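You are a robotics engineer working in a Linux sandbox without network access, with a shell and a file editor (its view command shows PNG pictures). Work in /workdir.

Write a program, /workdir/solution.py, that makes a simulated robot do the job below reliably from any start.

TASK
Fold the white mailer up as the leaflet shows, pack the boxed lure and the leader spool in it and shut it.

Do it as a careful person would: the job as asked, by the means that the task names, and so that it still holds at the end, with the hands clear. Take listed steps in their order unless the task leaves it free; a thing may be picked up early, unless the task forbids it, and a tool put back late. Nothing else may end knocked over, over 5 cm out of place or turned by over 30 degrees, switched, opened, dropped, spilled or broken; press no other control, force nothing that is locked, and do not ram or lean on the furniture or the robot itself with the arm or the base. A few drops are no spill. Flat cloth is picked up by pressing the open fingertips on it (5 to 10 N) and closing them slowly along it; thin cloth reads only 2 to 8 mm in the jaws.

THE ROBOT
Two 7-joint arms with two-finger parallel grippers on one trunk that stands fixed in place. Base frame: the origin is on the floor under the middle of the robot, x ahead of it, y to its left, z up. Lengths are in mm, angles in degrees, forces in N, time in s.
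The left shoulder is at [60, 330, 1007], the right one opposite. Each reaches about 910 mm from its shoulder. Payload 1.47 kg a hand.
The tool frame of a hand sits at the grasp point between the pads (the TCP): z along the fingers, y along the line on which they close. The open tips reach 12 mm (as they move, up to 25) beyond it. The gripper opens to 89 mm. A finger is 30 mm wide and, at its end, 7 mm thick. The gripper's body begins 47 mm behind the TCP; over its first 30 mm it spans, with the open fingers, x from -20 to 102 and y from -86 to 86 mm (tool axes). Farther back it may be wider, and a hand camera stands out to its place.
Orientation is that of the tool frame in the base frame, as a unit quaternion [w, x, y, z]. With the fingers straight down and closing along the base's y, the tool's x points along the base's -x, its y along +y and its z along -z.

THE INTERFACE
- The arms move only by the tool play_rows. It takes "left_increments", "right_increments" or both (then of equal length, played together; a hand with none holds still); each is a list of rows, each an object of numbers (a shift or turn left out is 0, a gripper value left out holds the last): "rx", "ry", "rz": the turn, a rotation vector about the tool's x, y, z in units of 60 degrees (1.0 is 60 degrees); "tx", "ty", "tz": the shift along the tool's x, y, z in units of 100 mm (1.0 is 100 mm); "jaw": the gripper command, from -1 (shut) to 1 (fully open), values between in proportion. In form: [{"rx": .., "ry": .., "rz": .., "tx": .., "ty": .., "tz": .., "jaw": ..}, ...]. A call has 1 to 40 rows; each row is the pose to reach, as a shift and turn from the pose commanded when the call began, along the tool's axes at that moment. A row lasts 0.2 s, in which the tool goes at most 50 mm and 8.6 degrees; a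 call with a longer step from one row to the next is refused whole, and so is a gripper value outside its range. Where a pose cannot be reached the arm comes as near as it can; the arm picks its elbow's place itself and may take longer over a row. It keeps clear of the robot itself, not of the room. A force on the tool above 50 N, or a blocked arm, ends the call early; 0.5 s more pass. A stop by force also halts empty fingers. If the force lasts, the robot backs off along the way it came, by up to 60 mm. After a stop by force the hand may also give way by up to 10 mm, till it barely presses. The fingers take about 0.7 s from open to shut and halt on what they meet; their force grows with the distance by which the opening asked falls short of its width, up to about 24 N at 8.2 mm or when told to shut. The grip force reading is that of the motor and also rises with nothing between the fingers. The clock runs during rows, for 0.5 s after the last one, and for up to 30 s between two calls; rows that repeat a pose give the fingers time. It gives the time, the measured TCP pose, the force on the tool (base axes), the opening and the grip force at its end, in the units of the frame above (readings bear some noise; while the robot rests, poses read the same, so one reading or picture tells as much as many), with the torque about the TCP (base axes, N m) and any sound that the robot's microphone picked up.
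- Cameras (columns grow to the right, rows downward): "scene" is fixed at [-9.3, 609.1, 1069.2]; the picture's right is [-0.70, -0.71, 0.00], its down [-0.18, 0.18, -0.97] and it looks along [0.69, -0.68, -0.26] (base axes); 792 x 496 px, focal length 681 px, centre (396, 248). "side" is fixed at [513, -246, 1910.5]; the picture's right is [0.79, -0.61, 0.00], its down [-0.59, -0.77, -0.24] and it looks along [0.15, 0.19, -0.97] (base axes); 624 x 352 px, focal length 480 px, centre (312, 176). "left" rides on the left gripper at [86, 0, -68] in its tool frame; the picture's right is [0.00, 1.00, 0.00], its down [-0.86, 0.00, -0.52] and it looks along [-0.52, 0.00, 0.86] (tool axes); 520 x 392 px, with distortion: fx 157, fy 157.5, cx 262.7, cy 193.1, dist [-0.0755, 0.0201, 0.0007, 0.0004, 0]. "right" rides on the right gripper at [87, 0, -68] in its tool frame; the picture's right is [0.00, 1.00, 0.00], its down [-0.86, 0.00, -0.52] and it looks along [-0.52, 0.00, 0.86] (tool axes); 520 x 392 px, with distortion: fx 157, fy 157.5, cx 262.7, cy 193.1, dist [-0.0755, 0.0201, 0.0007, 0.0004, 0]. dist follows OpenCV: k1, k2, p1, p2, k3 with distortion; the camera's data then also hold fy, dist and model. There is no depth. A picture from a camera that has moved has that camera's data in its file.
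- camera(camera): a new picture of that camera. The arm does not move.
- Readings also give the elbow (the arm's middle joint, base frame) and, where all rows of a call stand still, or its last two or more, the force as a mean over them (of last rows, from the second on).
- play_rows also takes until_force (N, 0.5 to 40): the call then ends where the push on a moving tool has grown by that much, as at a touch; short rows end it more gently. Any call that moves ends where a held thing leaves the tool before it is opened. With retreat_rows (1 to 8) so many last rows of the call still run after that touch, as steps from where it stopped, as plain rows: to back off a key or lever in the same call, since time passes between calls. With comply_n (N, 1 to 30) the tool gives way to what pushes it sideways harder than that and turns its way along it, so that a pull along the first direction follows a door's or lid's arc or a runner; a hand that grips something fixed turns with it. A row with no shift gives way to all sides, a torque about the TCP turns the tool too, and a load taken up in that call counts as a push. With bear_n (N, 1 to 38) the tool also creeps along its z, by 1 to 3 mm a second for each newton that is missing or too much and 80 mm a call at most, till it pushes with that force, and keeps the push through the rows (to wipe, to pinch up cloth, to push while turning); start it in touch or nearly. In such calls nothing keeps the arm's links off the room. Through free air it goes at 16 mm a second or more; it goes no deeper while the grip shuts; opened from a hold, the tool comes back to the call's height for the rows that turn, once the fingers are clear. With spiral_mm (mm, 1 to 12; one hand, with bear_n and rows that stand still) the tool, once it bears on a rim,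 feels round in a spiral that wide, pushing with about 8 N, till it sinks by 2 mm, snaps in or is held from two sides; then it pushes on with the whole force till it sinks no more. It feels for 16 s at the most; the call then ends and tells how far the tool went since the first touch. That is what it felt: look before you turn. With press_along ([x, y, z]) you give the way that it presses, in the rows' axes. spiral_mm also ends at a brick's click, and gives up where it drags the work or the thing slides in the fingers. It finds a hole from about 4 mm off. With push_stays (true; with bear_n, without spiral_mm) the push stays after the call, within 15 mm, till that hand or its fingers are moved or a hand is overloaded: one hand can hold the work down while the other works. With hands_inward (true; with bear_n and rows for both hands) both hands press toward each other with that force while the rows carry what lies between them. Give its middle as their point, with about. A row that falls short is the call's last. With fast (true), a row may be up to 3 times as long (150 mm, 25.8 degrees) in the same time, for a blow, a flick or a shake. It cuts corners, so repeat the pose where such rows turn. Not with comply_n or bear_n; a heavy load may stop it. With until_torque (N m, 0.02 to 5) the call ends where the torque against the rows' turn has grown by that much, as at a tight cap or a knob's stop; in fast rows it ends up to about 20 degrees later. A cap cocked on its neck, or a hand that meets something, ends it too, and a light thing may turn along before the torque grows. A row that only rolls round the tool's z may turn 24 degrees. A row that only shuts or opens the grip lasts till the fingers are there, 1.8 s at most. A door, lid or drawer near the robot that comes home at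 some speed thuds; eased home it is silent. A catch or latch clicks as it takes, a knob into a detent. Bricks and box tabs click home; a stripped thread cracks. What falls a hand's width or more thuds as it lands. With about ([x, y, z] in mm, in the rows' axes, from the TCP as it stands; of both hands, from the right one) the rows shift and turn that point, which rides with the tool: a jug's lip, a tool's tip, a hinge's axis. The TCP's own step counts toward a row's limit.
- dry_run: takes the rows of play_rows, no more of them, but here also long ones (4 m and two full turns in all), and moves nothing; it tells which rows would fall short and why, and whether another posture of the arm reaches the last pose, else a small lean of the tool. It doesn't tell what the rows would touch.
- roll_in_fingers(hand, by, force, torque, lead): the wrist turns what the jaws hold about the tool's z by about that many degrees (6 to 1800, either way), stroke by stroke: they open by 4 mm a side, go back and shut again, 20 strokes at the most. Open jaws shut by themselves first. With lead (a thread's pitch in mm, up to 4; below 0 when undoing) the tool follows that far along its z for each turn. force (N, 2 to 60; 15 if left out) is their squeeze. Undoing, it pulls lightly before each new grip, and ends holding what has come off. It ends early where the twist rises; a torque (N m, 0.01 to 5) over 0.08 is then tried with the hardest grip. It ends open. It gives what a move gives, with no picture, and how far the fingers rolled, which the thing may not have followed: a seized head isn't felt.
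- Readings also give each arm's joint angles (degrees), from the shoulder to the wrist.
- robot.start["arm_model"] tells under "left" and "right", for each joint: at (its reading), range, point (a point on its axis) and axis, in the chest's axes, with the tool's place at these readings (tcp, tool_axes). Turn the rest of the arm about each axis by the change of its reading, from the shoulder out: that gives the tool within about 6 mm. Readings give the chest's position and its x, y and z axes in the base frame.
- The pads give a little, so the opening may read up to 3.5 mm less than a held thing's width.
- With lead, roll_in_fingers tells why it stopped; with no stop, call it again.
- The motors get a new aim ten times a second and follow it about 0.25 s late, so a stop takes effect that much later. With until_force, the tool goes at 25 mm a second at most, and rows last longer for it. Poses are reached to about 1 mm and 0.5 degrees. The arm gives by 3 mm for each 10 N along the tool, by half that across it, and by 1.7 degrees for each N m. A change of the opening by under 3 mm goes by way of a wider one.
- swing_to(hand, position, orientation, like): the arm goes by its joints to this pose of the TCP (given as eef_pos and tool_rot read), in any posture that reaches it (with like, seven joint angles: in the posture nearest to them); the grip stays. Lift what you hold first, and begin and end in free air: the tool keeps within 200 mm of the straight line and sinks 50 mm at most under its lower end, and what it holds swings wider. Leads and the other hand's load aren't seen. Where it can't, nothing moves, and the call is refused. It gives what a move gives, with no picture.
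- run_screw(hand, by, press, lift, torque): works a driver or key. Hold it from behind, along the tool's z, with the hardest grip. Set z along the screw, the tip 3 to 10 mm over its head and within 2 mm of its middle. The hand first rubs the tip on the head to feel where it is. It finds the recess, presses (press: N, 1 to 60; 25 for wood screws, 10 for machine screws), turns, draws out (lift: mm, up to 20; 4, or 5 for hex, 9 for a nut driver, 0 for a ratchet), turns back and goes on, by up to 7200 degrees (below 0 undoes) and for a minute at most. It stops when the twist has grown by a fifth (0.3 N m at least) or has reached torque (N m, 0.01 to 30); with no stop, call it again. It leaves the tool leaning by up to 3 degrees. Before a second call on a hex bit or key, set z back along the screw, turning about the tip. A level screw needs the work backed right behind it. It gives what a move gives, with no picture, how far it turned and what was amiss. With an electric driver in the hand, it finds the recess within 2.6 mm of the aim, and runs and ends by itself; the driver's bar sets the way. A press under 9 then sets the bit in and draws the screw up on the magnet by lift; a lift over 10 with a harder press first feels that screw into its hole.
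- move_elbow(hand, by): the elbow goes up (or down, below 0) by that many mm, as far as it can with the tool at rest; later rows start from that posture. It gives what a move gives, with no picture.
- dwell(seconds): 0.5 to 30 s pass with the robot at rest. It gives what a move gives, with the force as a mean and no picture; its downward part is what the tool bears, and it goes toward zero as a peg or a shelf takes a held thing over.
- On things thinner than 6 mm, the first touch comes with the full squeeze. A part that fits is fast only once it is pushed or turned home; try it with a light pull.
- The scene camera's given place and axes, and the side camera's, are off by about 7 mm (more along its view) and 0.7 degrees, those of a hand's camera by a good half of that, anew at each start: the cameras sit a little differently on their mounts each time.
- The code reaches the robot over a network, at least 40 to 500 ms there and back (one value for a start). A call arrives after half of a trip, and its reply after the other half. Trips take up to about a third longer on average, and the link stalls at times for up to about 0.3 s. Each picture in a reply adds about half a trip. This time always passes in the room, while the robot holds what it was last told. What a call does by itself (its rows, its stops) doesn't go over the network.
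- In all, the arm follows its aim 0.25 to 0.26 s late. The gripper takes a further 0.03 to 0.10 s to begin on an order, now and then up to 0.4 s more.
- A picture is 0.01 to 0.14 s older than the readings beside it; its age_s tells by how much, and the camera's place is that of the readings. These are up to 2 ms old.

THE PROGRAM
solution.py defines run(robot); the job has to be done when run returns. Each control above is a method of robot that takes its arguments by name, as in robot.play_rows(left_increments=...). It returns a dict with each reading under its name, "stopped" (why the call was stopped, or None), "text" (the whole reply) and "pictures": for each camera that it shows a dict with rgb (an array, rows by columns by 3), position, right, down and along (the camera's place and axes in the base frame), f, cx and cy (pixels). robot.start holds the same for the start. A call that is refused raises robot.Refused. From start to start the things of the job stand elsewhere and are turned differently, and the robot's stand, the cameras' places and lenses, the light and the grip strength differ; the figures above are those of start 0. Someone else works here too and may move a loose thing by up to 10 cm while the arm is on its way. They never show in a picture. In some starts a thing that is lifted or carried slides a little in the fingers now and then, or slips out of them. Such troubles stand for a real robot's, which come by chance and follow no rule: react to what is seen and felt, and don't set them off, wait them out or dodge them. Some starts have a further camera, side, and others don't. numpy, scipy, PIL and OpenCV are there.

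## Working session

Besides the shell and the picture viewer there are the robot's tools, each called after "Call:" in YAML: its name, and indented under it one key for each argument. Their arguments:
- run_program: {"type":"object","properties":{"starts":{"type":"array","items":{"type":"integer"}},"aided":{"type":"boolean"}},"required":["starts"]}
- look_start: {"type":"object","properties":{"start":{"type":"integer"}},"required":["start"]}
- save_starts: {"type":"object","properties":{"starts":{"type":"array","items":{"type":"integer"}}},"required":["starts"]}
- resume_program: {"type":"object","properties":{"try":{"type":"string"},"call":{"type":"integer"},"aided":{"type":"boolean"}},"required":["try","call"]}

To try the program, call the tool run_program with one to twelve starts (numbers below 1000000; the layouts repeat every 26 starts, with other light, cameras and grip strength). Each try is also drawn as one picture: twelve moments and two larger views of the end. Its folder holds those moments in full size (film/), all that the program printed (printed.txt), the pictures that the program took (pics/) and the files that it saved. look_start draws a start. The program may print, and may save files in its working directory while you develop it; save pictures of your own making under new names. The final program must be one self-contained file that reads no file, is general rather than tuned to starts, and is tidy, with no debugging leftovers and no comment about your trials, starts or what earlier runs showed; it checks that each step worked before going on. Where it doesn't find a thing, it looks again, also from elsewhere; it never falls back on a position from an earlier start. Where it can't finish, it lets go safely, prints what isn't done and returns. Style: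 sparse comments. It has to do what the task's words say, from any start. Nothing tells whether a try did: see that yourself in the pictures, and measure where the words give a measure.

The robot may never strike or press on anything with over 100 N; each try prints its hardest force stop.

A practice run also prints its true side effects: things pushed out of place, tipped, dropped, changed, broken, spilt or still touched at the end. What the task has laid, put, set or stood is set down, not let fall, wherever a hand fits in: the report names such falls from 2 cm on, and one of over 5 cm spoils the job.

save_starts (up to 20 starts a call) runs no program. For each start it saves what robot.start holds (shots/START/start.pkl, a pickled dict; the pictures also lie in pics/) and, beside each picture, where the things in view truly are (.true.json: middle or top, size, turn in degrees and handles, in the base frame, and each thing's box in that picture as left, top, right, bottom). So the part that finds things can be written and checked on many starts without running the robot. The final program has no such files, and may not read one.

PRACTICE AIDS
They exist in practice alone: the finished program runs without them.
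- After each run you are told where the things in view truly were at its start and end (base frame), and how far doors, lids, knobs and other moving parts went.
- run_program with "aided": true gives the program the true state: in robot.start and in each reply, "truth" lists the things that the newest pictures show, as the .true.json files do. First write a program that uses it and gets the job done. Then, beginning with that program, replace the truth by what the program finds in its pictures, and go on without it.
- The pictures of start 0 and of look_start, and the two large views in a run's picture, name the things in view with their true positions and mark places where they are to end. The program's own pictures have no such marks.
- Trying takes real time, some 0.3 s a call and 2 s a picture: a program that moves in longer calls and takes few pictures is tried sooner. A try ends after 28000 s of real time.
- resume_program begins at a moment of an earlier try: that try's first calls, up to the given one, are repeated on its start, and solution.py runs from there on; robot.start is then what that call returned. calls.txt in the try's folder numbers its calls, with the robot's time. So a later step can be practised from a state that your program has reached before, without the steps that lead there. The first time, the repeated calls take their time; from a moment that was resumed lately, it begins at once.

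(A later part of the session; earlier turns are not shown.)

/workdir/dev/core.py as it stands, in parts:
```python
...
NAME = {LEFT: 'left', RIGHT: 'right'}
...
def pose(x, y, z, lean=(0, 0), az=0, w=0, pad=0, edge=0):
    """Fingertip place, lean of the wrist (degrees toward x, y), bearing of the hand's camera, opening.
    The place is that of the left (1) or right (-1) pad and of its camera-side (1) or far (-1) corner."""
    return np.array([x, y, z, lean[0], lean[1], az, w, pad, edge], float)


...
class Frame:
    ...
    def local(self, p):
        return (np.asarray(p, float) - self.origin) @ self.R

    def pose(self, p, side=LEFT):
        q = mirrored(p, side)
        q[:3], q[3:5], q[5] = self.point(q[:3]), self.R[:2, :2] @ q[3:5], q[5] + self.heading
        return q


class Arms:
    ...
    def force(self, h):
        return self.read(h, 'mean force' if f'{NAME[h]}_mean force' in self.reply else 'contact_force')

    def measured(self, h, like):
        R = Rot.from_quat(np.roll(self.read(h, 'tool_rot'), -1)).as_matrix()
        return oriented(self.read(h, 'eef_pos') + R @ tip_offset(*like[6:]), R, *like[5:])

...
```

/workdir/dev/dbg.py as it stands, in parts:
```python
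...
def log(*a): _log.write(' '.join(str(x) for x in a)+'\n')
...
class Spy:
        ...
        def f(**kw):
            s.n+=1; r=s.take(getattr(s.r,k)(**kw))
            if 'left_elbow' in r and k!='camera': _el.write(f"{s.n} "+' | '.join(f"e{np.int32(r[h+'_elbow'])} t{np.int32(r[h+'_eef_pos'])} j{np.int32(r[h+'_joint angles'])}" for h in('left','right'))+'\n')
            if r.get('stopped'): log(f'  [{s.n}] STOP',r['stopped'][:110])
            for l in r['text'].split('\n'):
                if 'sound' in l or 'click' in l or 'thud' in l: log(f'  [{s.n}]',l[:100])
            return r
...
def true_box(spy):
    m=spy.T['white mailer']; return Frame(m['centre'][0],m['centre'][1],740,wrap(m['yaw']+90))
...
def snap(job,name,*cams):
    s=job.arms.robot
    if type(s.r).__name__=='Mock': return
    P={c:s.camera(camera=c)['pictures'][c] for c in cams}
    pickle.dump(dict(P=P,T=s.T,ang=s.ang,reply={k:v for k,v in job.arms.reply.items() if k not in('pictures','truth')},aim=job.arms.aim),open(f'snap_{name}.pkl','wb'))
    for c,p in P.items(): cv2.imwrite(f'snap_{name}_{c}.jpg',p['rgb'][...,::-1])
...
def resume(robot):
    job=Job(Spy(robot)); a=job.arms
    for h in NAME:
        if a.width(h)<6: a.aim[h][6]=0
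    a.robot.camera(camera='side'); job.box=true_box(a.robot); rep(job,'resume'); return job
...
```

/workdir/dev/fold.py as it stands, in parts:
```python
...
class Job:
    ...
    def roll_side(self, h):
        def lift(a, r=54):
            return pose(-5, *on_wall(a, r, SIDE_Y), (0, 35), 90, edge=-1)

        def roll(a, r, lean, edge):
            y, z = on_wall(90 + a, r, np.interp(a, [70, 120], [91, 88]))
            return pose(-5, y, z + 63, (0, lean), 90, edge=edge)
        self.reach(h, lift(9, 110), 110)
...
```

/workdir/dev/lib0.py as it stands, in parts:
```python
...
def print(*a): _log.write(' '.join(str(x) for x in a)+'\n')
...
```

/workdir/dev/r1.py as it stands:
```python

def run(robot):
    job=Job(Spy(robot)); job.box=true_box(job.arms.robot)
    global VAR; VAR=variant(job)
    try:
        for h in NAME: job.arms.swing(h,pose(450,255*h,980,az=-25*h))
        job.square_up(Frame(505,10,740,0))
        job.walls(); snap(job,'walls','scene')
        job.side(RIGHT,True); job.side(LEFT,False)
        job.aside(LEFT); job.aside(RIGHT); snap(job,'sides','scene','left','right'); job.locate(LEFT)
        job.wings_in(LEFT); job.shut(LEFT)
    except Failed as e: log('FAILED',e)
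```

```bash
cd /workdir/dev; cat dbg.py; cat shut.py; cat mock.py; cat ../lg
```

```text
import pickle
np.set_printoptions(precision=1, suppress=True, linewidth=200)
_log=open('log.txt','w',buffering=1)
_el=open('elbow.txt','w',buffering=1)
def log(*a): _log.write(' '.join(str(x) for x in a)+'\n')
TN={'front wall':'front','back wall':'back','lid':'lid','tuck flap':'tuck'}
SH={'front':'F','back':'B','lid':'L','tuck':'T'}
for _s in ('left','right'):
    for _k,_v,_a in (('front ear','front ear','fe'),('back ear','back ear','be'),('outer wall','outer','o'),('wall top','top','t'),('inner wall','inner','i'),('lid wing','wing','w')):
        TN[_s+' '+_k]=_s+' '+_v; SH[_s+' '+_v]=_s[0]+_a
class Spy:
    """wraps the robot: counts calls, keeps the truth"""
    def __init__(s,r):
        s.r=r; s.start=r.start; s.Refused=r.Refused; s.n=0; s.T={}; s.ang={}; s.shown={}; s.take(r.start); s.M=None; s.snd=''
    def take(s,rep):
        t=rep.get('truth')
        if t:
            if isinstance(t,dict): t=t.get('things',t)
            for x in t:
                s.T[x['name']]=x
                k=x['name'][13:]
                if k in TN: s.ang[TN[k]]=x['now']
        return rep
    def __getattr__(s,k):
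        def f(**kw):
            s.n+=1; r=s.take(getattr(s.r,k)(**kw))
            if 'left_elbow' in r and k!='camera': _el.write(f"{s.n} "+' | '.join(f"e{np.int32(r[h+'_elbow'])} t{np.int32(r[h+'_eef_pos'])} j{np.int32(r[h+'_joint angles'])}" for h in('left','right'))+'\n')
            if r.get('stopped'): log(f'  [{s.n}] STOP',r['stopped'][:110])
            for l in r['text'].split('\n'):
                if 'sound' in l or 'click' in l or 'thud' in l: log(f'  [{s.n}]',l[:100])
            return r
        return f
def true_box(spy):
    m=spy.T['white mailer']; return Frame(m['centre'][0],m['centre'][1],740,wrap(m['yaw']+90))
def rep(job,tag,*hands):
    a=job.arms; s=a.robot
    if type(s.r).__name__=='Mock': return s.r.note(tag)
    o=[]
    for h in hands: o.append(f"{NAME[h][0]}F{job.box.R.T@a.force(h)} w{a.width(h):.0f}")
    for k,v in s.ang.items():
        if abs(v-s.shown.get(k,0))>1.5: o.append(f'{SH[k]}={v:.0f}'); s.shown[k]=v
    m=s.T.get('white mailer')
    if m:
        M=np.array([*m['centre'],wrap(m['yaw']+90),m['tilt']])
        if s.M is None or np.abs(M-s.M).max()>1.1: o.append('M'+str([int(round(x)) for x in M])); s.M=M
    log(f'[{s.n}] {tag}:',*o)
def nominal(job,**kw):
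    r=job.arms.robot.r
    if type(r).__name__=='Mock': r.state.update({k.replace('_',' '):v for k,v in kw.items()})
def snap(job,name,*cams):
    s=job.arms.robot
    if type(s.r).__name__=='Mock': return
    P={c:s.camera(camera=c)['pictures'][c] for c in cams}
    pickle.dump(dict(P=P,T=s.T,ang=s.ang,reply={k:v for k,v in job.arms.reply.items() if k not in('pictures','truth')},aim=job.arms.aim),open(f'snap_{name}.pkl','wb'))
    for c,p in P.items(): cv2.imwrite(f'snap_{name}_{c}.jpg',p['rgb'][...,::-1])
def expect(job,name,lo,hi=200):
    s=job.arms.robot
    if type(s.r).__name__=='Mock': return
    v=lambda: s.ang.get(name,-99)+(s.ang.get(name[:-5]+'top',0) if name.endswith('inner') else 0)
    if not lo<=v()<=hi: s.camera(camera='scene'); s.camera(camera='side')
    if not lo<=v()<=hi: snap(job,'fail','scene'); raise Failed(f'{name}={v()}')
def resume(robot):
    job=Job(Spy(robot)); a=job.arms
    for h in NAME:
        if a.width(h)<6: a.aim[h][6]=0
    a.robot.camera(camera='side'); job.box=true_box(a.robot); rep(job,'resume'); return job
def drift(arms,h,tag):
    if type(arms.robot.r).__name__!='Mock': _el.write(f'   {tag} {NAME[h][0]} {(arms.measured(h,arms.aim[h])-arms.aim[h])[:6]}\n')
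def angle(job,name,default):
    s=job.arms.robot
    return default if type(s.r).__name__=='Mock' else s.ang.get(name,default)
def true_item(job,name):
    t=job.arms.robot.T[name]; return Frame(*t['centre'][:2],740,t['yaw'])
VAR=0
def variant(job):
    s=job.arms.robot
    if type(s.r).__name__=='Mock': return 0
    c=s.T['white mailer']['centre']; v=VARS.get((int(c[0]),int(c[1])),0); log('variant',v); return v
VARS={(572,48):0,(567,23):3,(583,-17):1,(569,-6):2}

    def break_tuck(self, h):
        def at(a, gap=0):
            crease, R = on_lid(89, 0, TUCK_X - LID_X)
            return pose(*(crease + R @ turn_y(-a) @ [40, 0, -9 - gap] + [0, 30, 0]), (0, 20), 90)
        self.reach(h, at(-6, 18), 270)
        nominal(self, tuck=None)
        self.go(h, [at(a) for a in span(-6, 62, 8)], speed=10, rest=2)
        rep(self, 'T broken', h, -h)
        self.go(h, [at(a) for a in span(62, 20, 10)] + [at(15, 15), shifted(at(15, 15), y=130, z=20)], speed=25)
        nominal(self, tuck=24)
        rep(self, 'T rel')

    def wings_in(self, h):
        def grip(wing, lid=0, w=0):
            slant = np.interp(wing, [0, 95], [42, 22])
            return shifted(wing_grip(89, lid, wing, 72, 34, slant, w), z=-3 * (w == 0))

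        def push(wing, lid=0, gap=0):
            at, R = on_lid(89, lid, 72)
            normal = R @ [0, sin(wing), -cos(wing)]
            clear = np.abs(normal @ axes(pose(0, 0, 0, (0, 30), 90))[:, :2]) @ [15, 6.5] + 1.4 + gap
            return pose(*(at + [0, WING_Y, 0] + 34 * R @ [0, cos(wing), sin(wing)] + clear * normal), (0, 30), 90)
        self.aside(h, -90, 50)
        self.aside(-h, 90, 0)
        self.locate(h)
        self.reach(h, backed(grip(0, 0, 50), 45))
        nominal(self, **{NAME[h] + ' wing': None})
        self.go(h, [grip(0, 0, 50), shifted(grip(0), z=3)], speed=15, rest=3)
        self.go(h, [grip(0)], rest=2)
        rep(self, 'pinch W', h)
        self.break_tuck(-h)
        self.reach(-h, push(0, 0, 22), 230)
        nominal(self, **{NAME[-h] + ' wing': None})
        self.go(-h, [push(a) for a in span(0, 96, 8)], speed=10, rest=2)
        rep(self, 'wing pushed', h, -h)
        self.go(h, [grip(a) for a in span(0, 95, 5)], rest=2)
        rep(self, 'wing rolled', h, -h)
        nominal(self, lid=None, tuck=None)
        for a, b in ((0, 16), (16, 32), (32, 46)):
            self.move({h: [grip(95, k) for k in span(a, b, 2)], -h: [push(96, min(k, 32)) for k in span(a, b, 2)]}, rest=2)
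            rep(self, f'lid {b}', h, -h)
        nominal(self, lid=45, tuck=24, **{NAME[-h] + ' wing': 90})
        self.go(-h, [push(96, 32, 40)])
        self.go(h, [grip(91, 46)])
        self.steady(-h)
        p = grip(91, 46, 16)
        self.go(h, [p] * 3 + [backed(p, 70), shifted(backed(p, 70), y=60, z=40)], speed=25)
        nominal(self, **{NAME[h] + ' wing': 90})
        rep(self, 'wings rel', -h)

    def steady(self, h):
        """Bear on the top of a side wall."""
        p = pose(-8, 102, HEIGHT + CARD - .5, (0, 6), 90, 40)
        self.go(h, [shifted(p, y=20, z=30), shifted(p, z=8)], speed=20, rest=2)
        self.go(h, [shifted(p, z=-2.5)], speed=4, rest=2)
        self.arms.press(h, 9)
        rep(self, 'steady', h)

    def shut(self, h):
        def on_tuck(lid, tuck, gap=0, lean=-18, w=89):
            crease, R = on_lid(89, lid, TUCK_X - LID_X)
            return pose(*(crease + R @ turn_y(-tuck) @ [38, 0, -1.4 - gap] + [0, 25, 0]), (lean, 0), 90, w, pad=1)

        def across(lid, tuck):
            p = on_tuck(lid, tuck)
            x, _, z = on_lid(89, lid, 50, -1.4)[0] - p[:3]
            return on_tuck(lid, tuck, 0, -np.degrees(np.arctan2(z, x)), np.hypot(x, z))

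        def on_top(lid, r):
            return pose(*(on_lid(89, lid, r, -1.4)[0] + [0, 25, 0]), (0, 0), 90, 89, pad=-1)
        self.aside(h, 90, 89)
        self.locate(h)
        rep(self, 'before shut')
        self.reach(h, on_tuck(44, 20, 22), 220)
        nominal(self, lid=None, tuck=None, left_wing=None, right_wing=None)
        for a, b in ((20, 50), (50, 80), (80, 112)):
            self.go(h, [on_tuck(np.interp(k, [20, 80], [44, 50]), k) for k in span(a, b, 7)], speed=7, rest=2)
            rep(self, f'tuck {b}', h, -h)
        self.go(h, [across(52, 112)], speed=7, rest=2)
        rep(self, 'across', h, -h)
        for a, b in ((52, 62), (62, 69)):
            self.go(h, [across(k, 112) for k in span(a, b, 2)], speed=5, rest=2)
            rep(self, f'lid {b}', h, -h)
        self.go(h, [on_top(69, 55)], speed=7, rest=2)
        rep(self, 'tuck rel', h)
        self.go(h, [on_top(a, 55 + (a - 69)) for a in span(69, 93, 3)], speed=4, rest=2)
        rep(self, 'lid 93', h, -h)
        self.arms.press(h, 12)
        rep(self, 'lid pressed', h)
        self.rise(-h)
        self.rise(h)
        rep(self, 'lid rel')
        self.aside(h)
        for _ in range(3):
            self.arms.reply = self.arms.robot.dwell(seconds=5)
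            rep(self, 'end')
import sys, pickle, numpy as np, cv2, os
from scipy.spatial.transform import Rotation as Rot
from scipy.spatial import cKDTree
from kin import Kin
os.chdir('/tmp'); G={}; exec(open('/workdir/solution.py').read(),G)
PANELS,folded,tip_offset=G['PANELS'],G['folded'],G['tip_offset']
def boxes(w):
    t=tip_offset(w,0,0)[2]; B=[]
    for s in (1,-1):
        y=lambda a,b:sorted((s*a,s*b))
        B+=[('tip',(-15,15),y(w/2,w/2+6.5),(t-42,t)),('tip',(-8,8),y(w/2+6.5,w/2+12.5),(t-45,t-11))]
        k=51+35*min(1,w/89)**.8; 
        for f in (0,.33,.66,1):
            yy=(w/2+16)*(1-f)+k*f; zz=(t-45)*(1-f)-42*f
            B.append(('link',(-14,14),y(max(0,yy-22),yy),(zz-8,zz+4)))
    B+=[('body',(-20,28),(-51,51),(-150,-47)),('cam',(75,105),(-21,21),(-98,-62)),('cam',(28,75),(-8,8),(-125,-95)),('back',(-55,-20),(-30,30),(-118,-82)),('wrist',(-37,37),(-37,37),(-260,-150))]
    return B
_c={}
def cloud(w):
    w=round(w/3)*3
    if w not in _c:
        P=[];L=[]
        for n,*r in boxes(w):
            st=4 if n in('tip','link') else 7
            g=np.stack(np.meshgrid(*[np.linspace(a,b,max(2,int((b-a)/st)+1)) for a,b in r],indexing='ij'),-1)
            m=np.ones(g.shape[:3],bool); m[1:-1,1:-1,1:-1]=False; p=g[m]
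            if n=='wrist': p[:,:2]*=37/np.maximum(np.hypot(p[:,0],p[:,1]),37)[:,None]
            P.append(p); L+=[n]*len(p)
        _c[w]=np.vstack(P),np.array(L)
    return _c[w]
def polydist(q,poly):
    a=np.array(poly,float); b=np.roll(a,-1,0); d=b-a; r=q[:,None]-a
    f=np.clip((r*d).sum(-1)/(d*d).sum(-1),0,1); D=np.linalg.norm(r-f[...,None]*d,axis=-1).min(1)
    c=((a[:,1]>q[:,None,1])!=(b[:,1]>q[:,None,1]))&(q[:,None,0]<a[:,0]+(q[:,None,1]-a[:,1])*d[:,0]/np.where(d[:,1]==0,1e-9,d[:,1]))
    return np.where(c.sum(1)%2==1,0,D)
class Mock:
    mock=True; Refused=Exception
    def __init__(s,n,box):
        s.start=pickle.load(open(f'/workdir/shots/{n}/start.pkl','rb')); s.box=G['Frame'](*box); s.state={}
        s.start['truth']=[dict(name='white mailer',centre=[box[0],box[1],741],yaw=box[3]-90,tilt=0)]
        s.K={h:Kin(s.start,h) for h in('left','right')}; s.P={}; s.w={}; s.J={}
        for h in s.K:
            s.P[h]=np.array(s.start[h+'_eef_pos']),Rot.from_quat(np.roll(s.start[h+'_tool_rot'],-1)).as_matrix(); s.w[h]=89; s.J[h]=s.K[h].fk(s.K[h].q)[2]
        s.bad={}; s.rows=0; s.shots=[]
    def flag(s,k,v): s.bad[k]=min(s.bad.get(k,1e9),v)
    def check(s,moved):
        if 'box' in s.state:
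            s.box=b=s.state.pop('box'); s.start['truth'][0].update(centre=b.origin,yaw=b.heading-90); s.skip=True
        T=folded({k:v for k,v in s.state.items() if v is not None}); C={}
        for h in s.K:
            p,R=s.P[h]; c,L=cloud(s.w[h]); X=c@R.T+p; J=s.J[h]
            C[h]=X,np.vstack([np.linspace(J[a],J[b],12) for a,b in((3,4),(4,6))]+[np.linspace(J[6],p-R[:,2]*150,5)])
            X=s.box.local(X)
            for n in('link','body','cam','back','wrist'):
                z=X[L==n,2].min()
                if z<12: s.flag(f'{h[0]}.{n}-table',z)
            for k,(par,_,_,poly) in PANELS.items():
                if s.state.get(k,0) is None: continue
                Rk,tk=T[k]; q=(X-tk)@Rk; m=np.abs(q[:,2]-1.4)<12
                if not m.any(): continue
                d=np.hypot(polydist(q[m,:2],poly),q[m,2]-1.4)-1.4
                for n in set(L[m]):
                    v=d[L[m]==n].min()
                    if v<(6 if n!='tip' else 3) and not(n=='tip' and abs(Rk[2,2])>.999): s.flag(f'{h[0]}.{n}-{G["SH"].get(k,k)}',v)
        (a,la),(b,lb)=C['left'],C['right']; tb=cKDTree(b[::2])
        d=min(tb.query(a[::2],distance_upper_bound=40)[0].min(),tb.query(la)[0].min()-48,cKDTree(lb).query(a[::3])[0].min()-48,cKDTree(lb).query(la)[0].min()-96)
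        if d<30: s.flag('HANDS',d)
    def reply(s):
        r=dict(stopped=None,text='')
        for h in s.K:
            r.update({h+'_eef_pos':s.P[h][0],h+'_tool_rot':np.roll(Rot.from_matrix(s.P[h][1]).as_quat(),1),h+'_gripper_width':s.w[h],h+'_contact_force':np.zeros(3),h+'_joint angles':np.degrees(s.K[h].q)})
        return r
    def play_rows(s,left_increments=None,right_increments=None,**kw):
        I={h:r for h,r in(('left',left_increments),('right',right_increments)) if r}; P0=dict(s.P)
        for i in range(len(next(iter(I.values())))):
            s.rows+=1
            for h,rows in I.items():
                r=rows[i]; p0,R0=P0[h]; p=p0+R0@np.array([r['tx'],r['ty'],r['tz']])*100; R=R0@Rot.from_rotvec(np.array([r['rx'],r['ry'],r['rz']])*60,degrees=True).as_matrix()
                assert np.linalg.norm(p-s.P[h][0])<50 and np.degrees(Rot.from_matrix(R@s.P[h][1].T).magnitude())<8.6,'step'
                s.P[h]=p,R; s.w[h]=(r['jaw']+1)*44.5; K=s.K[h]; K.q,ep,er,s.J[h]=K.ik6(p,R)
                if ep>1 or er>1: s.flag(h[0]+'.SHORT',-max(ep,er))
                m=np.degrees(np.minimum(K.q-K.lim[:,0],K.lim[:,1]-K.q))
                for j in np.where(m<12)[0]: s.flag(f'{h[0]}.j{j+1}',m[j])
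                if abs(np.degrees(K.q[5]))<12: s.flag(h[0]+'.sing',abs(np.degrees(K.q[5])))
                if np.degrees(K.q[3])<50: s.flag(h[0]+'.stretch',np.degrees(K.q[3]))
            s.check(I)
        return s.reply()
    def camera(s,camera): return dict(pictures={camera:None},text='',truth=s.start['truth'])
    def dwell(s,seconds): return s.reply()
    def swing_to(s,hand,position,orientation,like):
        K=s.K[hand]; R=Rot.from_quat(np.roll(orientation,-1)).as_matrix(); s.P[hand]=np.array(position),R
        K.q,ep,er,s.J[hand]=K.ik6(np.array(position),R,np.radians(like)); s.rows+=15; assert ep<1; return s.reply()
    def note(s,tag):
        if not s.bad and not any(tag.startswith(t) for t in sys.argv[2:]): return
        print(f'{tag}:',' '.join(f'{k}={v:.0f}' for k,v in s.bad.items())); s.bad={}
        if any(tag.startswith(t) for t in sys.argv[2:]): s.shots.append(np.hstack([s.draw(*v,tag) for v in((200,25),(270,5))]))
    def draw(s,az,el,tag):
        V=Rot.from_euler('zy',[-az,el],degrees=True).as_matrix(); im=np.full((330,420,3),255,np.uint8); Fs=[]
        T=folded({k:v or 0 for k,v in s.state.items()})
        for k,(_,_,_,poly) in PANELS.items(): Fs.append((np.c_[poly,[1.4]*len(poly)]@T[k][0].T+T[k][1],(170,215,235)))
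        for h in s.K:
            p,R=s.P[h]
            for n,*r in boxes(s.w[h]):
                g=s.box.local(np.stack(np.meshgrid(*r,indexing='ij'),-1).reshape(8,3)@R.T+p)
                for f in((0,1,3,2),(4,5,7,6),(0,1,5,4),(2,3,7,6),(0,2,6,4),(1,3,7,5)): Fs.append((g[list(f)],(200,160,160) if h=='left' else(160,200,160)))
        for X,c in sorted(Fs,key=lambda f:(f[0]@V[0]).mean()):
            q=np.int32(np.c_[210+X@V[1]*.8,270-X@V[2]*.8]); cv2.fillPoly(im,[q],c); cv2.polylines(im,[q],True,(60,60,60))
        cv2.putText(im,tag,(5,15),0,.5,(0,0,200)); return im
m=Mock(23,eval(sys.argv[1])); G['run'](m); print('rows',m.rows)
if m.shots: cv2.imwrite('/workdir/pics/mock.png',np.vstack(m.shots))
#!/bin/bash
cd /workdir; n=$(ls runs | tail -1 | cut -c1-3); for d in runs/${n}_*${2}; do echo "== $d"; cut -c1-${W:-200} $d/log.txt | tail -${1:-60}; grep -A8 Traceback $d/printed.txt | tail -4; done
```

View /workdir/start0/pics/000_scene.png

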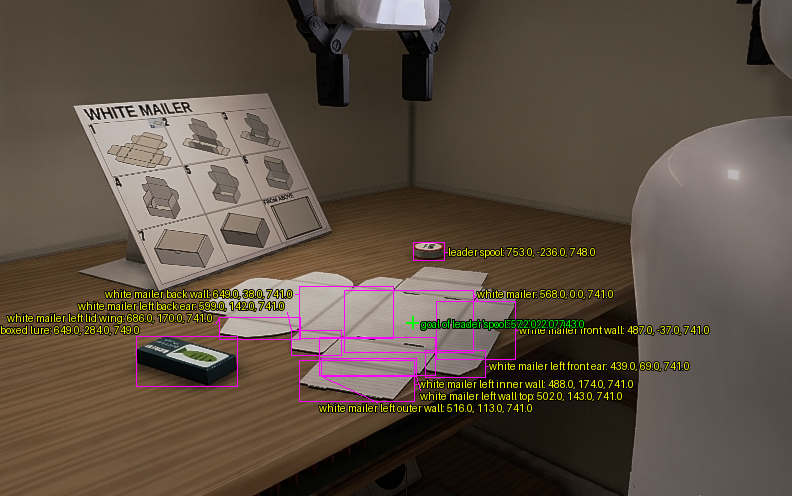

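```bash
cd /workdir; ls runs | tail -8; W=170 ./lg 70 23; python3 - <<'E'
import json
t=json.load(open('/workdir/shots/23/pics/'+[f for f in __import__('os').listdir('/workdir/shots/23/pics') if f.endswith('side.true.json') or f.endswith('scene.true.json')][0]))
print(json.dumps(t)[:2500])
E
```

```text
040_start13
040_start23
041_start13
041_start23
042_start13
042_start23
043_start13
043_start23
== runs/043_start23
variant 0
[5] slid: lF[2.5 2.6 7. ] w0 rF[1.5 1.  5. ] w0 M[503, 4, 741, -1, 0]
[7] squared:
[17] hold: rF[-4.  -1.7 20.4] w52
[19] F up: lF[-3.   0.8 -2.2] w0 B=3 F=39 M[506, 5, 744, -2, 3]
[20] F flip: lF[-7.9  2.6  8.9] w0 rfe=-16 B=0 F=142 lfe=-16 M[506, 6, 741, -2, 0]
[21] F flip: lF[-12.1   5.3  23.6] w0 rfe=-69 F=158 lfe=-69
[22] F rel: rfe=-37 F=92 lfe=-37
[27] B push: lF[5.  1.8 0.1] w71
[28] B twist: lF[ 3.9  1.  -0.1] w71 B=3 L=3
[29] B up: lF[1.8 1.4 0.4] w70 B=57 L=12 lw=8
[30] B rel: B=22 L=0 lw=1
[39] hold: rF[-3.7  0.5 23. ] w73 M[504, 5, 742, -2, 0]
[41] B flip: lF[ 3.6  3.3 12.8] w0 rbe=-8 B=141 lbe=-8 M[506, 4, 741, -2, 0]
[42] B rel: rbe=-1 B=67 lbe=-1 M[500, 5, 742, 0, 0]
[51] pinch F: lF[-1.9  1.7 11.2] w3 F=90
[57] right back ear: rF[-0.4 -0.7  0.3] w0 rbe=137 B=70 M[589, 10, 741, 0, 0]
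[58] ear rel: rbe=71 B=68
[60] right front ear: rF[ 0.7 -0.4 -0.3] w0 rfe=150
[61] ear rel: rfe=78
[64] side push: rF[-0.2 -6.9  4.3] w47
[66] side walk: rF[ 0.5 -1.9  1.2] w46 ri=19 rt=45 ro=7 M[590, 14, 741, 0, 0]
[67] side pinch: rF[-1.1  2.4  0.4] w3 rt=52 M[590, 11, 741, 0, 0]
[68] side lift: rF[-1.6  0.3 -3.8] w3 lF[ 1.6 -1.5  7.4] w3 ri=4 rt=19 ro=56 rfe=87 B=66 M[592, 8, 744, 0, 1]
[70] side rel: ri=8 rt=26 ro=24 rfe=82 M[590, 10, 742, 0, 0]
[78] hold B: lF[-2.3  1.  13.3] w3 rfe=78 B=89 lo=2 lbe=-3 M[593, 7, 745, 2, 2]
[81] side 90: rF[ 0.2 -1.3 -0.1] w0 lF[-1.4  1.7 10.7] w3 ro=86 rbe=89 rfe=89 M[595, 7, 748, 3, 4]
[82] roll 45: rF[-1.5 -9.6 -0.1] w0 lF[-0.8  5.7 11.2] w3 ro=90 lt=2 M[595, 11, 754, 3, 6]
[83] roll 60: rF[ -3.7 -16.3   0.5] w0 lF[ 2.2 13.3 12.1] w5 rfe=91 B=90 M[596, 20, 756, 2, 6]
[84] roll 75: rF[ -5.5 -21.5   1.1] w0 lF[ 4.7 19.2 10.4] w5 rbe=111 rfe=101 lw=3 M[597, 31, 751, 1, 5]
[85] roll 90: rF[ -7.  -22.8   0.2] w0 lF[ 5.2 20.8  9.6] w4 lbe=0 M[598, 38, 747, 0, 3]
[86] roll 105: rF[-10.4 -25.3   3.1] w0 lF[ 8.3 21.1  9.8] w3 lbe=4 lw=6 M[600, 44, 743, -2, 1]
[87] roll 120: rF[-11.9 -28.   11.3] w0 lF[ 9.1 20.9  9.6] w3 rbe=114 lo=1 M[601, 47, 741, -2, 0]
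[88] roll 140: rF[ -5.5 -27.9  15.1] w0 lF[ 8.5 21.1  9.8] w3
[89] roll 158: rF[ -0.3 -20.3  11.1] w0 lF[ 8.  21.5 10.2] w3 rbe=104 rfe=96
[90] push 72 14: rF[ -1.3 -17.8  10. ] w0 lF[ 7.4 21.3  9.9] w3 rbe=99 rfe=94 rw=-2
[91] push 77 15: rF[ -3.7 -13.8   7.6] w0 lF[ 7.3 18.9  9.9] w3 M[598, 45, 741, -3, 0]
[92] push 82 16: rF[ -4.3 -11.7   6.3] w0 lF[ 6.1 17.3  9.5] w3
[93] push 87 17: rF[-3.2 -9.5  3.5] w0 lF[ 5.2 15.1  9. ] w3 M[596, 41, 741, -3, 0]
[94] push 90 17: rF[-4.1 -9.1  4.1] w0 lF[ 4.5 13.6  9.6] w3 lw=4 M[595, 39, 741, -3, 0]
[95] push 90 14: rF[-3.6 -9.3  6. ] w0 lF[ 4.5 13.1  9.5] w3
[96] push 90 11: rF[-4.9 -9.8  9.5] w0 lF[ 4.8 13.5  9.8] w3
[97] push 90 8: rF[ -6.5 -10.8  13.2] w0 lF[ 5.1 13.3  9.1] w3
[98] back: rF[ -8.3 -22.7  14.9] w0 lF[ 5.9 16.2  9.1] w3 rbe=111 rfe=100 M[596, 42, 741, -3, 0]
[99] side rel: L=-2 lw=8 M[583, 25, 742, -4, 0]
FAILED right inner=33.5
{"time_s": 0.0, "things": [{"name": "white mailer", "centre": [572.0, 48.0, 741.0], "size": [186.0, 118.0, 3.0], "yaw": -94.0, "tilt": 0, "foot_top_z": [740.0, 743.0], "box": [252, 190, 343, 275]}, {"name": "boxed lure", "centre": [781.0, 262.0, 749.0], "size": [110.0, 45.0, 18.0], "yaw": 99.0, "tilt": 0, "foot_top_z": [740.0, 758.0], "box": [149, 205, 195, 253]}, {"name": "white mailer inside", "top": [576.0, 47.0, 743.0], "size": [142.0, 91.0], "yaw": -94.0}, {"name": "leader spool", "centre": [652.0, -338.0, 748.0], "size": [54.0, 54.0, 17.0], "yaw": 86.0, "tilt": 0, "foot_top_z": [740.0, 757.0], "box": [371, 101, 389, 122]}, {"name": "white mailer right inner wall", "centre": [557.0, -143.0, 741.0], "handles": [[555.0, -165.0, 741.0]], "moves": "turns", "axis": [-1.0, 0.08, 0.0], "pivot": [559.0, -113.0, 741.0], "now": 0.0, "shut_open": [90.0, 0.0], "box": [333, 162, 380, 207]}, {"name":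 "white mailer right wall top", "centre": [559.0, -110.0, 741.0], "moves": "turns", "axis": [-1.0, 0.08, 0.0], "pivot": [560.0, -106.0, 741.0], "now": 0.0, "shut_open": [90.0, 0.0], "box": [331, 175, 363, 209]}, {"name": "white mailer right outer wall", "centre": [562.0, -76.0, 741.0], "moves": "turns", "axis": [-1.0, 0.08, 0.0], "pivot": [564.0, -45.0, 741.0], "now": -0.0, "shut_open": [90.0, 0.0], "box": [312, 175, 362, 225]}, {"name": "white mailer right back ear", "centre": [651.0, -75.0, 741.0], "handles": [[645.0, -95.0, 741.0]], "moves": "turns", "axis": [-1.0, 0.08, 0.0], "pivot": [655.0, -49.0, 741.0], "now": 0.0, "shut_open": [90.0, 0.0], "box": [296, 166, 325, 190]}, {"name": "white mailer right front ear", "centre": [475.0, -61.0, 741.0], "handles": [[477.0, -82.0, 741.0]], "moves": "turns", "axis": [-1.0, 0.08, 0.0], "pivot": [475.0, -35.0, 741.0], "now": -0.0, "shut_open": [90.0, 0.0], "box": [343, 214, 370, 244]}, {"name": "white mailer right lid wing", "centre": [741.0, -70.0, 741.0], "handles": [[752.0, -92.0, 741.0]], "moves": "turns", "axis": [-1.0, 0.08, 0.0], "pivot": [741.0, -47.0, 741.0], "now": 0.0, "shut_open": [90.0, 0.0], "box": [267, 139, 297, 174]}, {"name": "white mailer back wall", "centre": [661.0, 41.0, 741.0], "moves": "turns", "axis": [-0.08, -1.0, 0.0], "pivot": [630.0, 43.0, 741.0], "now": -0.0, "shut_open": [90.0, 0.0], "box": [238, 173, 311, 235]}, {"name": "white mailer front wall", "centre": [483.0, 55.0, 741.0], "moves": "turns", "axis": [0.08, 1.0, 0.0], "pivot": [513.0, 52.0, 741.0], "now": 0.0, "shut_open": [90.0, 0.0], "box"
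```

```bash
cd /workdir/dev; sed -i 's/return pose(-5, \*on_wall(a, r, SIDE_Y), (0, 35), 90, edge=-1)/return pose(-10, *on_wall(a, r, SIDE_Y), (0, 35), 90, edge=-1)/; s/return pose(-5, y, z + 63, (0, lean), 90, edge=edge)/return pose(-10, y, z + 63, (0, lean), 90, edge=edge)/' fold.py; ./mk fold.py shut.py r1.py; grep -n "pose(-10" fold.py; ls /workdir/pics | tail -30
```

```text
214:            return pose(-10, *on_wall(a, r, SIDE_Y), (0, 35), 90, edge=-1)
218:            return pose(-10, y, z + 63, (0, lean), 90, edge=edge)
a.png
mock.png
```

Call:
run_program:
  starts: [23,13]
  aided: true

```text
start 23: the program ran to its end; ended at 230 s after 99 calls; force stops 0; side effects: mailer front is still touched; picture: runs/044_start23/film.png
truly, at the start (base frame, mm): white mailer middle [572.0, 48.0, 741.0], turned -94.0 degrees; boxed lure middle [781.0, 262.0, 749.0], turned 99.0 degrees; white mailer inside top [576.0, 47.0, 743.0], turned -94.0 degrees; leader spool middle [652.0, -338.0, 748.0], turned 86.0 degrees; white mailer right inner wall middle [557.0, -143.0, 741.0], turned to 0.0 degrees (shut 90.0, open 0.0); white mailer right wall top middle [559.0, -110.0, 741.0], turned to 0.0 degrees (shut 90.0, open 0.0); white mailer right outer wall middle [562.0, -76.0, 741.0], turned to -0.0 degrees (shut 90.0, open 0.0); white mailer right back ear middle [651.0, -75.0, 741.0], turned to 0.0 degrees (shut 90.0, open 0.0); white mailer right front ear middle [475.0, -61.0, 741.0], turned to -0.0 degrees (shut 90.0, open 0.0); white mailer right lid wing middle [741.0, -70.0, 741.0], turned to 0.0 degrees (shut 90.0, open 0.0); white mailer back wall middle [661.0, 41.0, 741.0], turned to -0.0 degrees (shut 90.0, open 0.0); white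 mailer front wall middle [483.0, 55.0, 741.0], turned to 0.0 degrees (shut 90.0, open 0.0); white mailer lid middle [749.0, 34.0, 741.0], turned to -0.0 degrees (shut 90.0, open 0.0)
truly, at the end (base frame, mm): white mailer middle [588.0, 13.0, 741.0], turned -90.0 degrees; boxed lure middle [717.0, 319.0, 749.0], turned 99.0 degrees; white mailer inside top [592.0, 13.0, 743.0], turned -90.0 degrees; leader spool middle [652.0, -338.0, 748.0], turned 86.0 degrees; white mailer front wall middle [529.0, 13.0, 772.0], turned to 90.0 degrees (shut 90.0, open 0.0); white mailer left front ear middle [528.0, 129.0, 771.0], turned to -1.9 degrees (shut 90.0, open 0.0); white mailer right lid wing middle [661.0, -92.0, 860.0], turned to 0.0 degrees (shut 90.0, open 0.0); white mailer left outer wall middle [588.0, 137.0, 742.0], turned to 0.5 degrees (shut 90.0, open 0.0); white mailer tuck flap middle [671.0, 13.0, 943.0], turned to 0.0 degrees (shut 90.0, open 0.0); white mailer lid middle [661.0, 13.0, 859.0], turned to 0.2 degrees (shut 90.0, open 0.0); white mailer right inner wall middle [587.0, -93.0, 808.0], turned to 67.4 degrees (shut 90.0, open 0.0); white mailer left wall top middle [588.0, 171.0, 742.0], turned to 0.7 degrees (shut 90.0, open 0.0); white mailer back wall middle [651.0, 13.0, 772.0], turned to 82.9 degrees (shut 90.0, open 0.0); white mailer right wall top middle [587.0, -120.0, 792.0], turned to 37.2 degrees (shut 90.0, open 0.0); white mailer right front ear middle [555.0, -78.0, 771.0], turned to 86.7 degrees (shut 90.0, open 0.0); white mailer right back ear middle [624.0, -81.0, 774.0], turned to 80.9 degrees (shut 90.0, open 0.0)
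truly, parts that move: white mailer right inner wall turns from 90 (shut) to 0 (open) degrees: 0 at the start, 0 to 113.4 on the way, 67.4 at the end; white mailer right wall top turns from 90 (shut) to 0 (open) degrees: 0 at the start, -0.7 to 68.1 on the way, 37.2 at the end; white mailer right outer wall turns from 90 (shut) to 0 (open) degrees: -0 at the start, -0 to 90.5 on the way, 89.5 at the end; white mailer right back ear turns from 90 (shut) to 0 (open) degrees: 0 at the start, -76.2 to 141.8 on the way, 80.9 at the end; white mailer right front ear turns from 90 (shut) to 0 (open) degrees: -0 at the start, -15.7 to 154.7 on the way, 86.7 at the end; white mailer right lid wing turns from 90 (shut) to 0 (open) degrees: 0 at the start, 0 to 0.1 on the way, 0 at the end; white mailer back wall turns from 90 (shut) to 0 (open) degrees: -0 at the start, -0 to 161.8 on the way, 82.9 at the end; white mailer front wall turns from 90 (shut) to 0 (open) degrees: 0 at the start, 0 to 142.3 on the way, 90 at the end

start 13: the program ran to its end; ended at 223 s after 99 calls; force stops 0; side effects: mailer front is still touched; picture: runs/044_start13/film.png
truly, at the start (base frame, mm): white mailer middle [567.0, 23.0, 741.0], turned -93.0 degrees; boxed lure middle [791.0, 298.0, 749.0], turned -120.0 degrees; white mailer inside top [571.0, 23.0, 743.0], turned -93.0 degrees; leader spool middle [745.0, -188.0, 748.0], turned -41.0 degrees
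truly, at the end (base frame, mm): white mailer middle [589.0, 7.0, 742.0], turned -90.0 degrees; boxed lure middle [791.0, 298.0, 749.0], turned -120.0 degrees; white mailer inside top [593.0, 7.0, 743.0], turned -90.0 degrees; leader spool middle [745.0, -188.0, 748.0], turned -41.0 degrees; white mailer left front ear middle [530.0, 124.0, 771.0], turned to -0.6 degrees (shut 90.0, open 0.0); white mailer front wall middle [530.0, 7.0, 772.0], turned to 89.4 degrees (shut 90.0, open 0.0); white mailer left outer wall middle [590.0, 131.0, 742.0], turned to 0.7 degrees (shut 90.0, open 0.0); white mailer right lid wing middle [658.0, -98.0, 861.0], turned to 0.0 degrees (shut 90.0, open 0.0); white mailer tuck flap middle [665.0, 7.0, 944.0], turned to 0.0 degrees (shut 90.0, open 0.0); white mailer lid middle [658.0, 7.0, 860.0], turned to 0.8 degrees (shut 90.0, open 0.0); white mailer right inner wall middle [589.0, -95.0, 806.0], turned to 56.1 degrees (shut 90.0, open 0.0); white mailer left wall top middle [590.0, 165.0, 742.0], turned to 0.2 degrees (shut 90.0, open 0.0); white mailer right wall top middle [589.0, -124.0, 792.0], turned to 52.6 degrees (shut 90.0, open 0.0); white mailer back wall middle [651.0, 7.0, 772.0], turned to 84.7 degrees (shut 90.0, open 0.0); white mailer left lid wing middle [658.0, 111.0, 861.0], turned to 1.3 degrees (shut 90.0, open 0.0); white mailer left inner wall middle [590.0, 198.0, 743.0], turned to 0.0 degrees (shut 90.0, open 0.0)
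truly, parts that move: white mailer left front ear turns from 90 (shut) to 0 (open) degrees: -0 at the start, -12.8 to -0 on the way, -0.6 at the end; white mailer left inner wall turns from 90 (shut) to 0 (open) degrees: 0 at the start, 0 to 0.1 on the way, 0 at the end; white mailer left wall top turns from 90 (shut) to 0 (open) degrees: 0 at the start, 0 to 0.2 on the way, 0.2 at the end; white mailer left outer wall turns from 90 (shut) to 0 (open) degrees: -0 at the start, -0 to 1.6 on the way, 0.7 at the end; white mailer front wall turns from 90 (shut) to 0 (open) degrees: 0 at the start, 0 to 141.1 on the way, 89.4 at the end; white mailer left back ear turns from 90 (shut) to 0 (open) degrees: 0 at the start, -76.3 to 0 on the way, -40.1 at the end; white mailer back wall turns from 90 (shut) to 0 (open) degrees: -0 at the start, -0 to 161.9 on the way, 84.7 at the end; white mailer left lid wing turns from 90 (shut) to 0 (open) degrees: 0 at the start, 0 to 7.8 on the way, 1.3 at the end
```

```bash
cd /workdir; W=170 ./lg 70
```

```text
== runs/044_start13
variant 3
[5] slid: lF[2.  1.1 5.4] w0 rF[-1.  -0.9  6.7] w0 M[518, 15, 741, -2, 0]
[7] squared:
[10] slid: lF[1.5 0.9 5.6] w0 rF[1.3 0.2 3.8] w0 M[505, 9, 741, 0, 0]
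[12] squared:
[22] hold: rF[-2.9 -2.3 19.9] w52
[24] F up: lF[-2.3  1.4 -2.9] w0 F=38 B=3 M[507, 10, 745, -1, 3]
[25] F flip: lF[-5.3  1.3  9.3] w0 lfe=-13 F=141 B=0 rfe=-13 M[509, 11, 741, -2, 0]
[26] F rel: lfe=-1 F=73 rfe=-1
[31] B push: lF[5.5 2.  0.3] w72
[32] B twist: lF[ 3.9  0.9 -0.2] w71 B=3 L=3 M[507, 11, 741, -1, 0]
[33] B up: lF[1.8 0.6 0. ] w71 B=58 lw=8 L=11
[34] B rel: B=22 lw=1 L=0
[43] hold: rF[-3.9 -0.6 24. ] w73 M[505, 10, 742, -1, 0]
[45] B flip: lF[ 3.1  2.5 13.7] w0 lbe=-8 B=141 rbe=-8
[46] B flip: lF[ 4.7  2.9 19.6] w0 lbe=-29 B=149 rbe=-29
[47] B flip: lF[ 1.3  4.3 23.4] w0 F=59 lbe=-76 B=162 rbe=-76 L=-4
[48] B rel: lbe=-40 B=97 rbe=-40 L=0
[56] pinch F: lF[-0.4  0.4 10.2] w3 F=90 B=94 M[506, -13, 742, -1, 0]
[62] right back ear: rF[-0.6 -0.4  0.2] w0 B=89 rbe=142 M[590, 9, 741, 0, 0]
[63] ear rel: B=86 rbe=74
[65] right front ear: rF[ 0.6 -1.1 -0.3] w0 rfe=149
[66] ear rel: rfe=78
[69] side push: rF[ 0.7 -6.8  2. ] w47 M[590, 11, 742, 0, 0]
[71] side walk: rF[ 0.7 -2.   0.9] w46 ro=8 ri=20 rt=42
[72] side pinch: rF[-0.3  1.3  0.1] w3 ri=23 rt=49 M[591, 9, 742, 0, 0]
[73] side lift: rF[-1.2 -0.2 -2.9] w3 lF[ 1.2 -0.9  8. ] w4 lo=2 B=83 rfe=87 ro=58 ri=4 rt=17 rbe=83 M[591, 7, 744, 0, 1]
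[75] side rel: rfe=83 ro=25 ri=9 rt=23 rbe=74 M[591, 8, 742, 0, 0]
[78] side 90: rF[-0.  -0.9  0.1] w0 lF[ 0.6 -0.6  7.9] w4 rfe=89 ro=88 rbe=89
[79] roll 45: rF[-0.5 -1.9  0.7] w0 lF[ 0.8 -0.5  7.8] w3 ro=90 ri=11 rt=34
[80] roll 60: rF[-0.7 -0.9  1.1] w0 lF[ 0.7 -1.   7.1] w3 ri=16 rt=42
[81] roll 75: rF[ 0.1 -1.2  1.4] w0 lF[ 0.6 -0.6  7.4] w3 ri=20 rt=54
[82] roll 90: rF[-1.6 -3.   4.2] w0 lF[ 0.5 -0.4  6.8] w3 rt=62
[83] roll 105: rF[ 0.2 -1.9  4.8] w0 lF[ 0.7 -0.4  7. ] w3 ri=28 rt=71
[84] roll 120: rF[ 1.2 -0.1  3.7] w0 lF[ 0.9 -0.3  7.4] w3 ri=33 rt=82
[85] roll 140: rF[0.1 1.2 2. ] w0 lF[ 0.5 -0.3  7.7] w3 ri=48 rt=90
[86] roll 158: rF[-0.6  1.7  0.9] w0 lF[ 0.3 -0.1  7.5] w3 B=85 ri=68 rt=92
[87] push 72 14: rF[-1.4  2.8  2.1] w0 lF[ 0.5 -0.1  7.3] w3 ri=70
[88] push 77 15: rF[-1.7  6.3 -0.1] w0 lF[ 1.2 -3.9  6.4] w3
[89] push 82 16: rF[-1.6  7.1  0.4] w0 lF[ 1.6 -6.3  5.9] w3 ri=78 rt=87 M[589, 4, 742, -1, 0]
[90] push 87 17: rF[-2.3  8.7  0.2] w0 lF[ 1.7 -7.1  5.7] w3 ri=87 rt=81
[91] push 90 17: rF[-2.   9.5  0.4] w0 lF[ 2.1 -8.5  5.4] w3 ri=96 rt=75 M[589, 2, 742, -1, 0]
[92] push 90 14: rF[-3.2  9.5  3.4] w0 lF[ 2.4 -9.   5. ] w3
[93] push 90 11: rF[-1.9  9.3  5.8] w0 lF[ 2.6 -9.2  4.9] w3
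[94] push 90 8: rF[-1.6  9.   6.8] w0 lF[ 2.8 -9.2  4.9] w3
[95] back: rF[0.6 0.8 0.2] w0 lF[ 0.1 -3.3  6.9] w3 ri=92 M[589, 6, 741, -1, 0]
[96] side rel: ri=56 rt=53
FAILED right inner=108.7
== runs/044_start23
variant 0
[5] slid: lF[1.8 2.8 6.7] w0 rF[ 1.2 -0.   5.7] w0 M[499, 3, 741, 0, 0]
[7] squared:
[10] slid: lF[-2.2 -1.4  6.3] w0 rF[-0.1 -1.5  6.9] w0 M[507, 11, 741, 0, 0]
[12] squared:
[22] hold: rF[-2.4 -1.5 18.3] w52
[24] F up: lF[-3.3  0.4 -2.9] w0 B=3 F=37 M[510, 13, 744, -1, 3]
[25] F flip: lF[-6.2  2.2  9.2] w0 rfe=-16 B=0 F=142 lfe=-16 M[510, 13, 741, -1, 0]
[26] F rel: rfe=-2 F=74 lfe=-2
[31] B push: lF[ 5.9  2.3 -0.6] w71
[32] B twist: lF[3.9 1.5 0. ] w71 B=3 L=3 M[508, 13, 741, 0, 0]
[33] B up: lF[1.3 1.6 0.5] w71 B=58 L=11 lw=8
[34] B rel: B=22 L=0 lw=1
[43] hold: rF[-3.3  0.7 23.8] w72
[45] B flip: lF[ 3.3  3.1 14.2] w0 rbe=-9 B=141 lbe=-9 M[510, 10, 741, -1, 0]
[46] B flip: lF[ 3.7  3.3 22.4] w0 rbe=-33 B=150 lbe=-33
[47] B flip: lF[ 1.   3.3 20.9] w0 rbe=-76 B=162 F=60 L=-4 lbe=-76
[48] B rel: rbe=-41 B=98 L=1 lbe=-41
[56] pinch F: lF[-1.7  0.7 11.8] w3 B=94 F=90 M[510, 4, 741, -1, 0]
[62] right back ear: rF[-0.9 -0.4 -0. ] w0 rbe=142 B=88 M[588, 11, 741, 0, 0]
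[63] ear rel: rbe=74
[65] right front ear: rF[ 1.  -0.2  0.3] w0 rfe=155 M[590, 11, 742, 0, 0]
[66] ear rel: rfe=80
[69] side push: rF[-0.1 -7.2  2.8] w46
[71] side walk: rF[-0.  -2.   0.6] w45 ri=47 rt=20 ro=6 M[591, 14, 741, 0, 0]
[72] side pinch: rF[-0.3 -0.1  0.6] w3 ri=53
[73] side lift: rF[-0.8 -0.7 -2.4] w3 lF[1.  0.5 6.5] w3 ri=16 rt=6 ro=58 rbe=82 rfe=87 B=82 M[591, 11, 742, 0, 0]
[75] side rel: ri=27 rt=8 ro=25 rbe=74 rfe=82
[78] side 90: rF[-0.4 -1.3  0.2] w0 lF[ 0.8 -0.   6.1] w3 ro=88 rbe=89 rfe=89
[79] roll 45: rF[ 1.3 -8.3 -2.5] w0 lF[-1.8  5.8  9.7] w3 rt=16 ro=90 rbe=91 lo=2 M[592, 14, 746, 1, 3]
[80] roll 60: rF[ 0.8 -3.8  0.9] w0 lF[-1.2  4.2  4.3] w3 ri=44 lo=1 M[589, 15, 741, 1, 0]
[81] roll 75: rF[-0.5 -3.9  4. ] w0 lF[-0.2  2.   3.3] w3 ri=51 rt=24
[82] roll 90: rF[-0.6 -2.9  5.3] w0 lF[-0.6  3.   3.2] w3 rt=35
[83] roll 105: rF[ 0.1 -0.3  3.9] w0 lF[-0.4  3.1  3.2] w3 rt=52
[84] roll 120: rF[-0.3  0.1  3.4] w0 lF[-0.1  2.2  2.8] w3 ri=59 rt=64
[85] roll 140: rF[-0.5  1.   2.1] w0 lF[-0.1  0.7  2.6] w3 ri=76 rt=68
[86] roll 158: rF[0.3 1.1 0.8] w0 lF[0.6 0.4 2.8] w3 ri=93 ro=89 rbe=89 M[589, 13, 741, 0, 0]
[87] push 72 14: rF[-0.6  1.3  0.2] w0 lF[ 0.2 -0.2  3.3] w3 ri=100
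[88] push 77 15: rF[-0.5  1.6 -0.6] w0 lF[-0.3 -1.   3.1] w3 ri=105
[89] push 82 16: rF[-0.8  1.4 -0.2] w0 lF[ 0.1 -1.2  3.3] w3 ri=110
[90] push 87 17: rF[-0.9  3.8 -0.8] w0 lF[ 0.6 -2.7  3. ] w3 ri=113 M[588, 11, 742, 0, 0]
[91] push 90 17: rF[-2.   6.5 -0.5] w0 lF[ 1.1 -5.5  2.3] w3 M[587, 9, 742, -1, 0]
[92] push 90 14: rF[-2.3  5.8  1.8] w0 lF[ 1.9 -6.7  1.9] w3
[93] push 90 11: rF[-0.9  5.8  2.9] w0 lF[ 1.9 -6.6  1.9] w3
[94] push 90 8: rF[-0.7  6.5  3.4] w0 lF[ 1.5 -6.   2. ] w3
[95] back: rF[0.4 1.1 0.8] w0 lF[-0.6 -2.5  3.8] w3 ri=109 rt=61 M[587, 12, 741, -1, 0]
[96] side rel: ri=67 rt=37 rbe=81 rfe=87
FAILED right inner=104.60000000000001
```

```bash
cd /workdir/dev; cat > r3.py <<'E'

def run(robot):
    job=resume(robot); a=job.arms; s=a.robot
    snap(job,'x','scene','left','right','side')
    job.box=true_box(s)
    for h in NAME:
        like=pose(0,0,0,(0,0),90*h,0,0,1); m=a.measured(h,like); log(NAME[h],job.box.local(m[:3]),m[3:6],a.force(h))
    for k,v in s.T.items():
        if 'right' in k or 'front wall' in k or 'back wall' in k: log(k,job.box.local(v['centre']),job.box.local(v['pivot']),[job.box.local(p) for p in v.get('handles',[])],v['now'])
    log(s.T['white mailer'])
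E
./mk fold.py shut.py r3.py; sed -n '88,94p' ../runs/044_start13/calls.txt | cut -c1-200
```

```text
88 210.6 s play_rows
89 212.2 s play_rows
90 213.8 s play_rows
91 215.3 s play_rows
92 216.7 s play_rows
93 218.1 s play_rows
94 219.4 s play_rows
```

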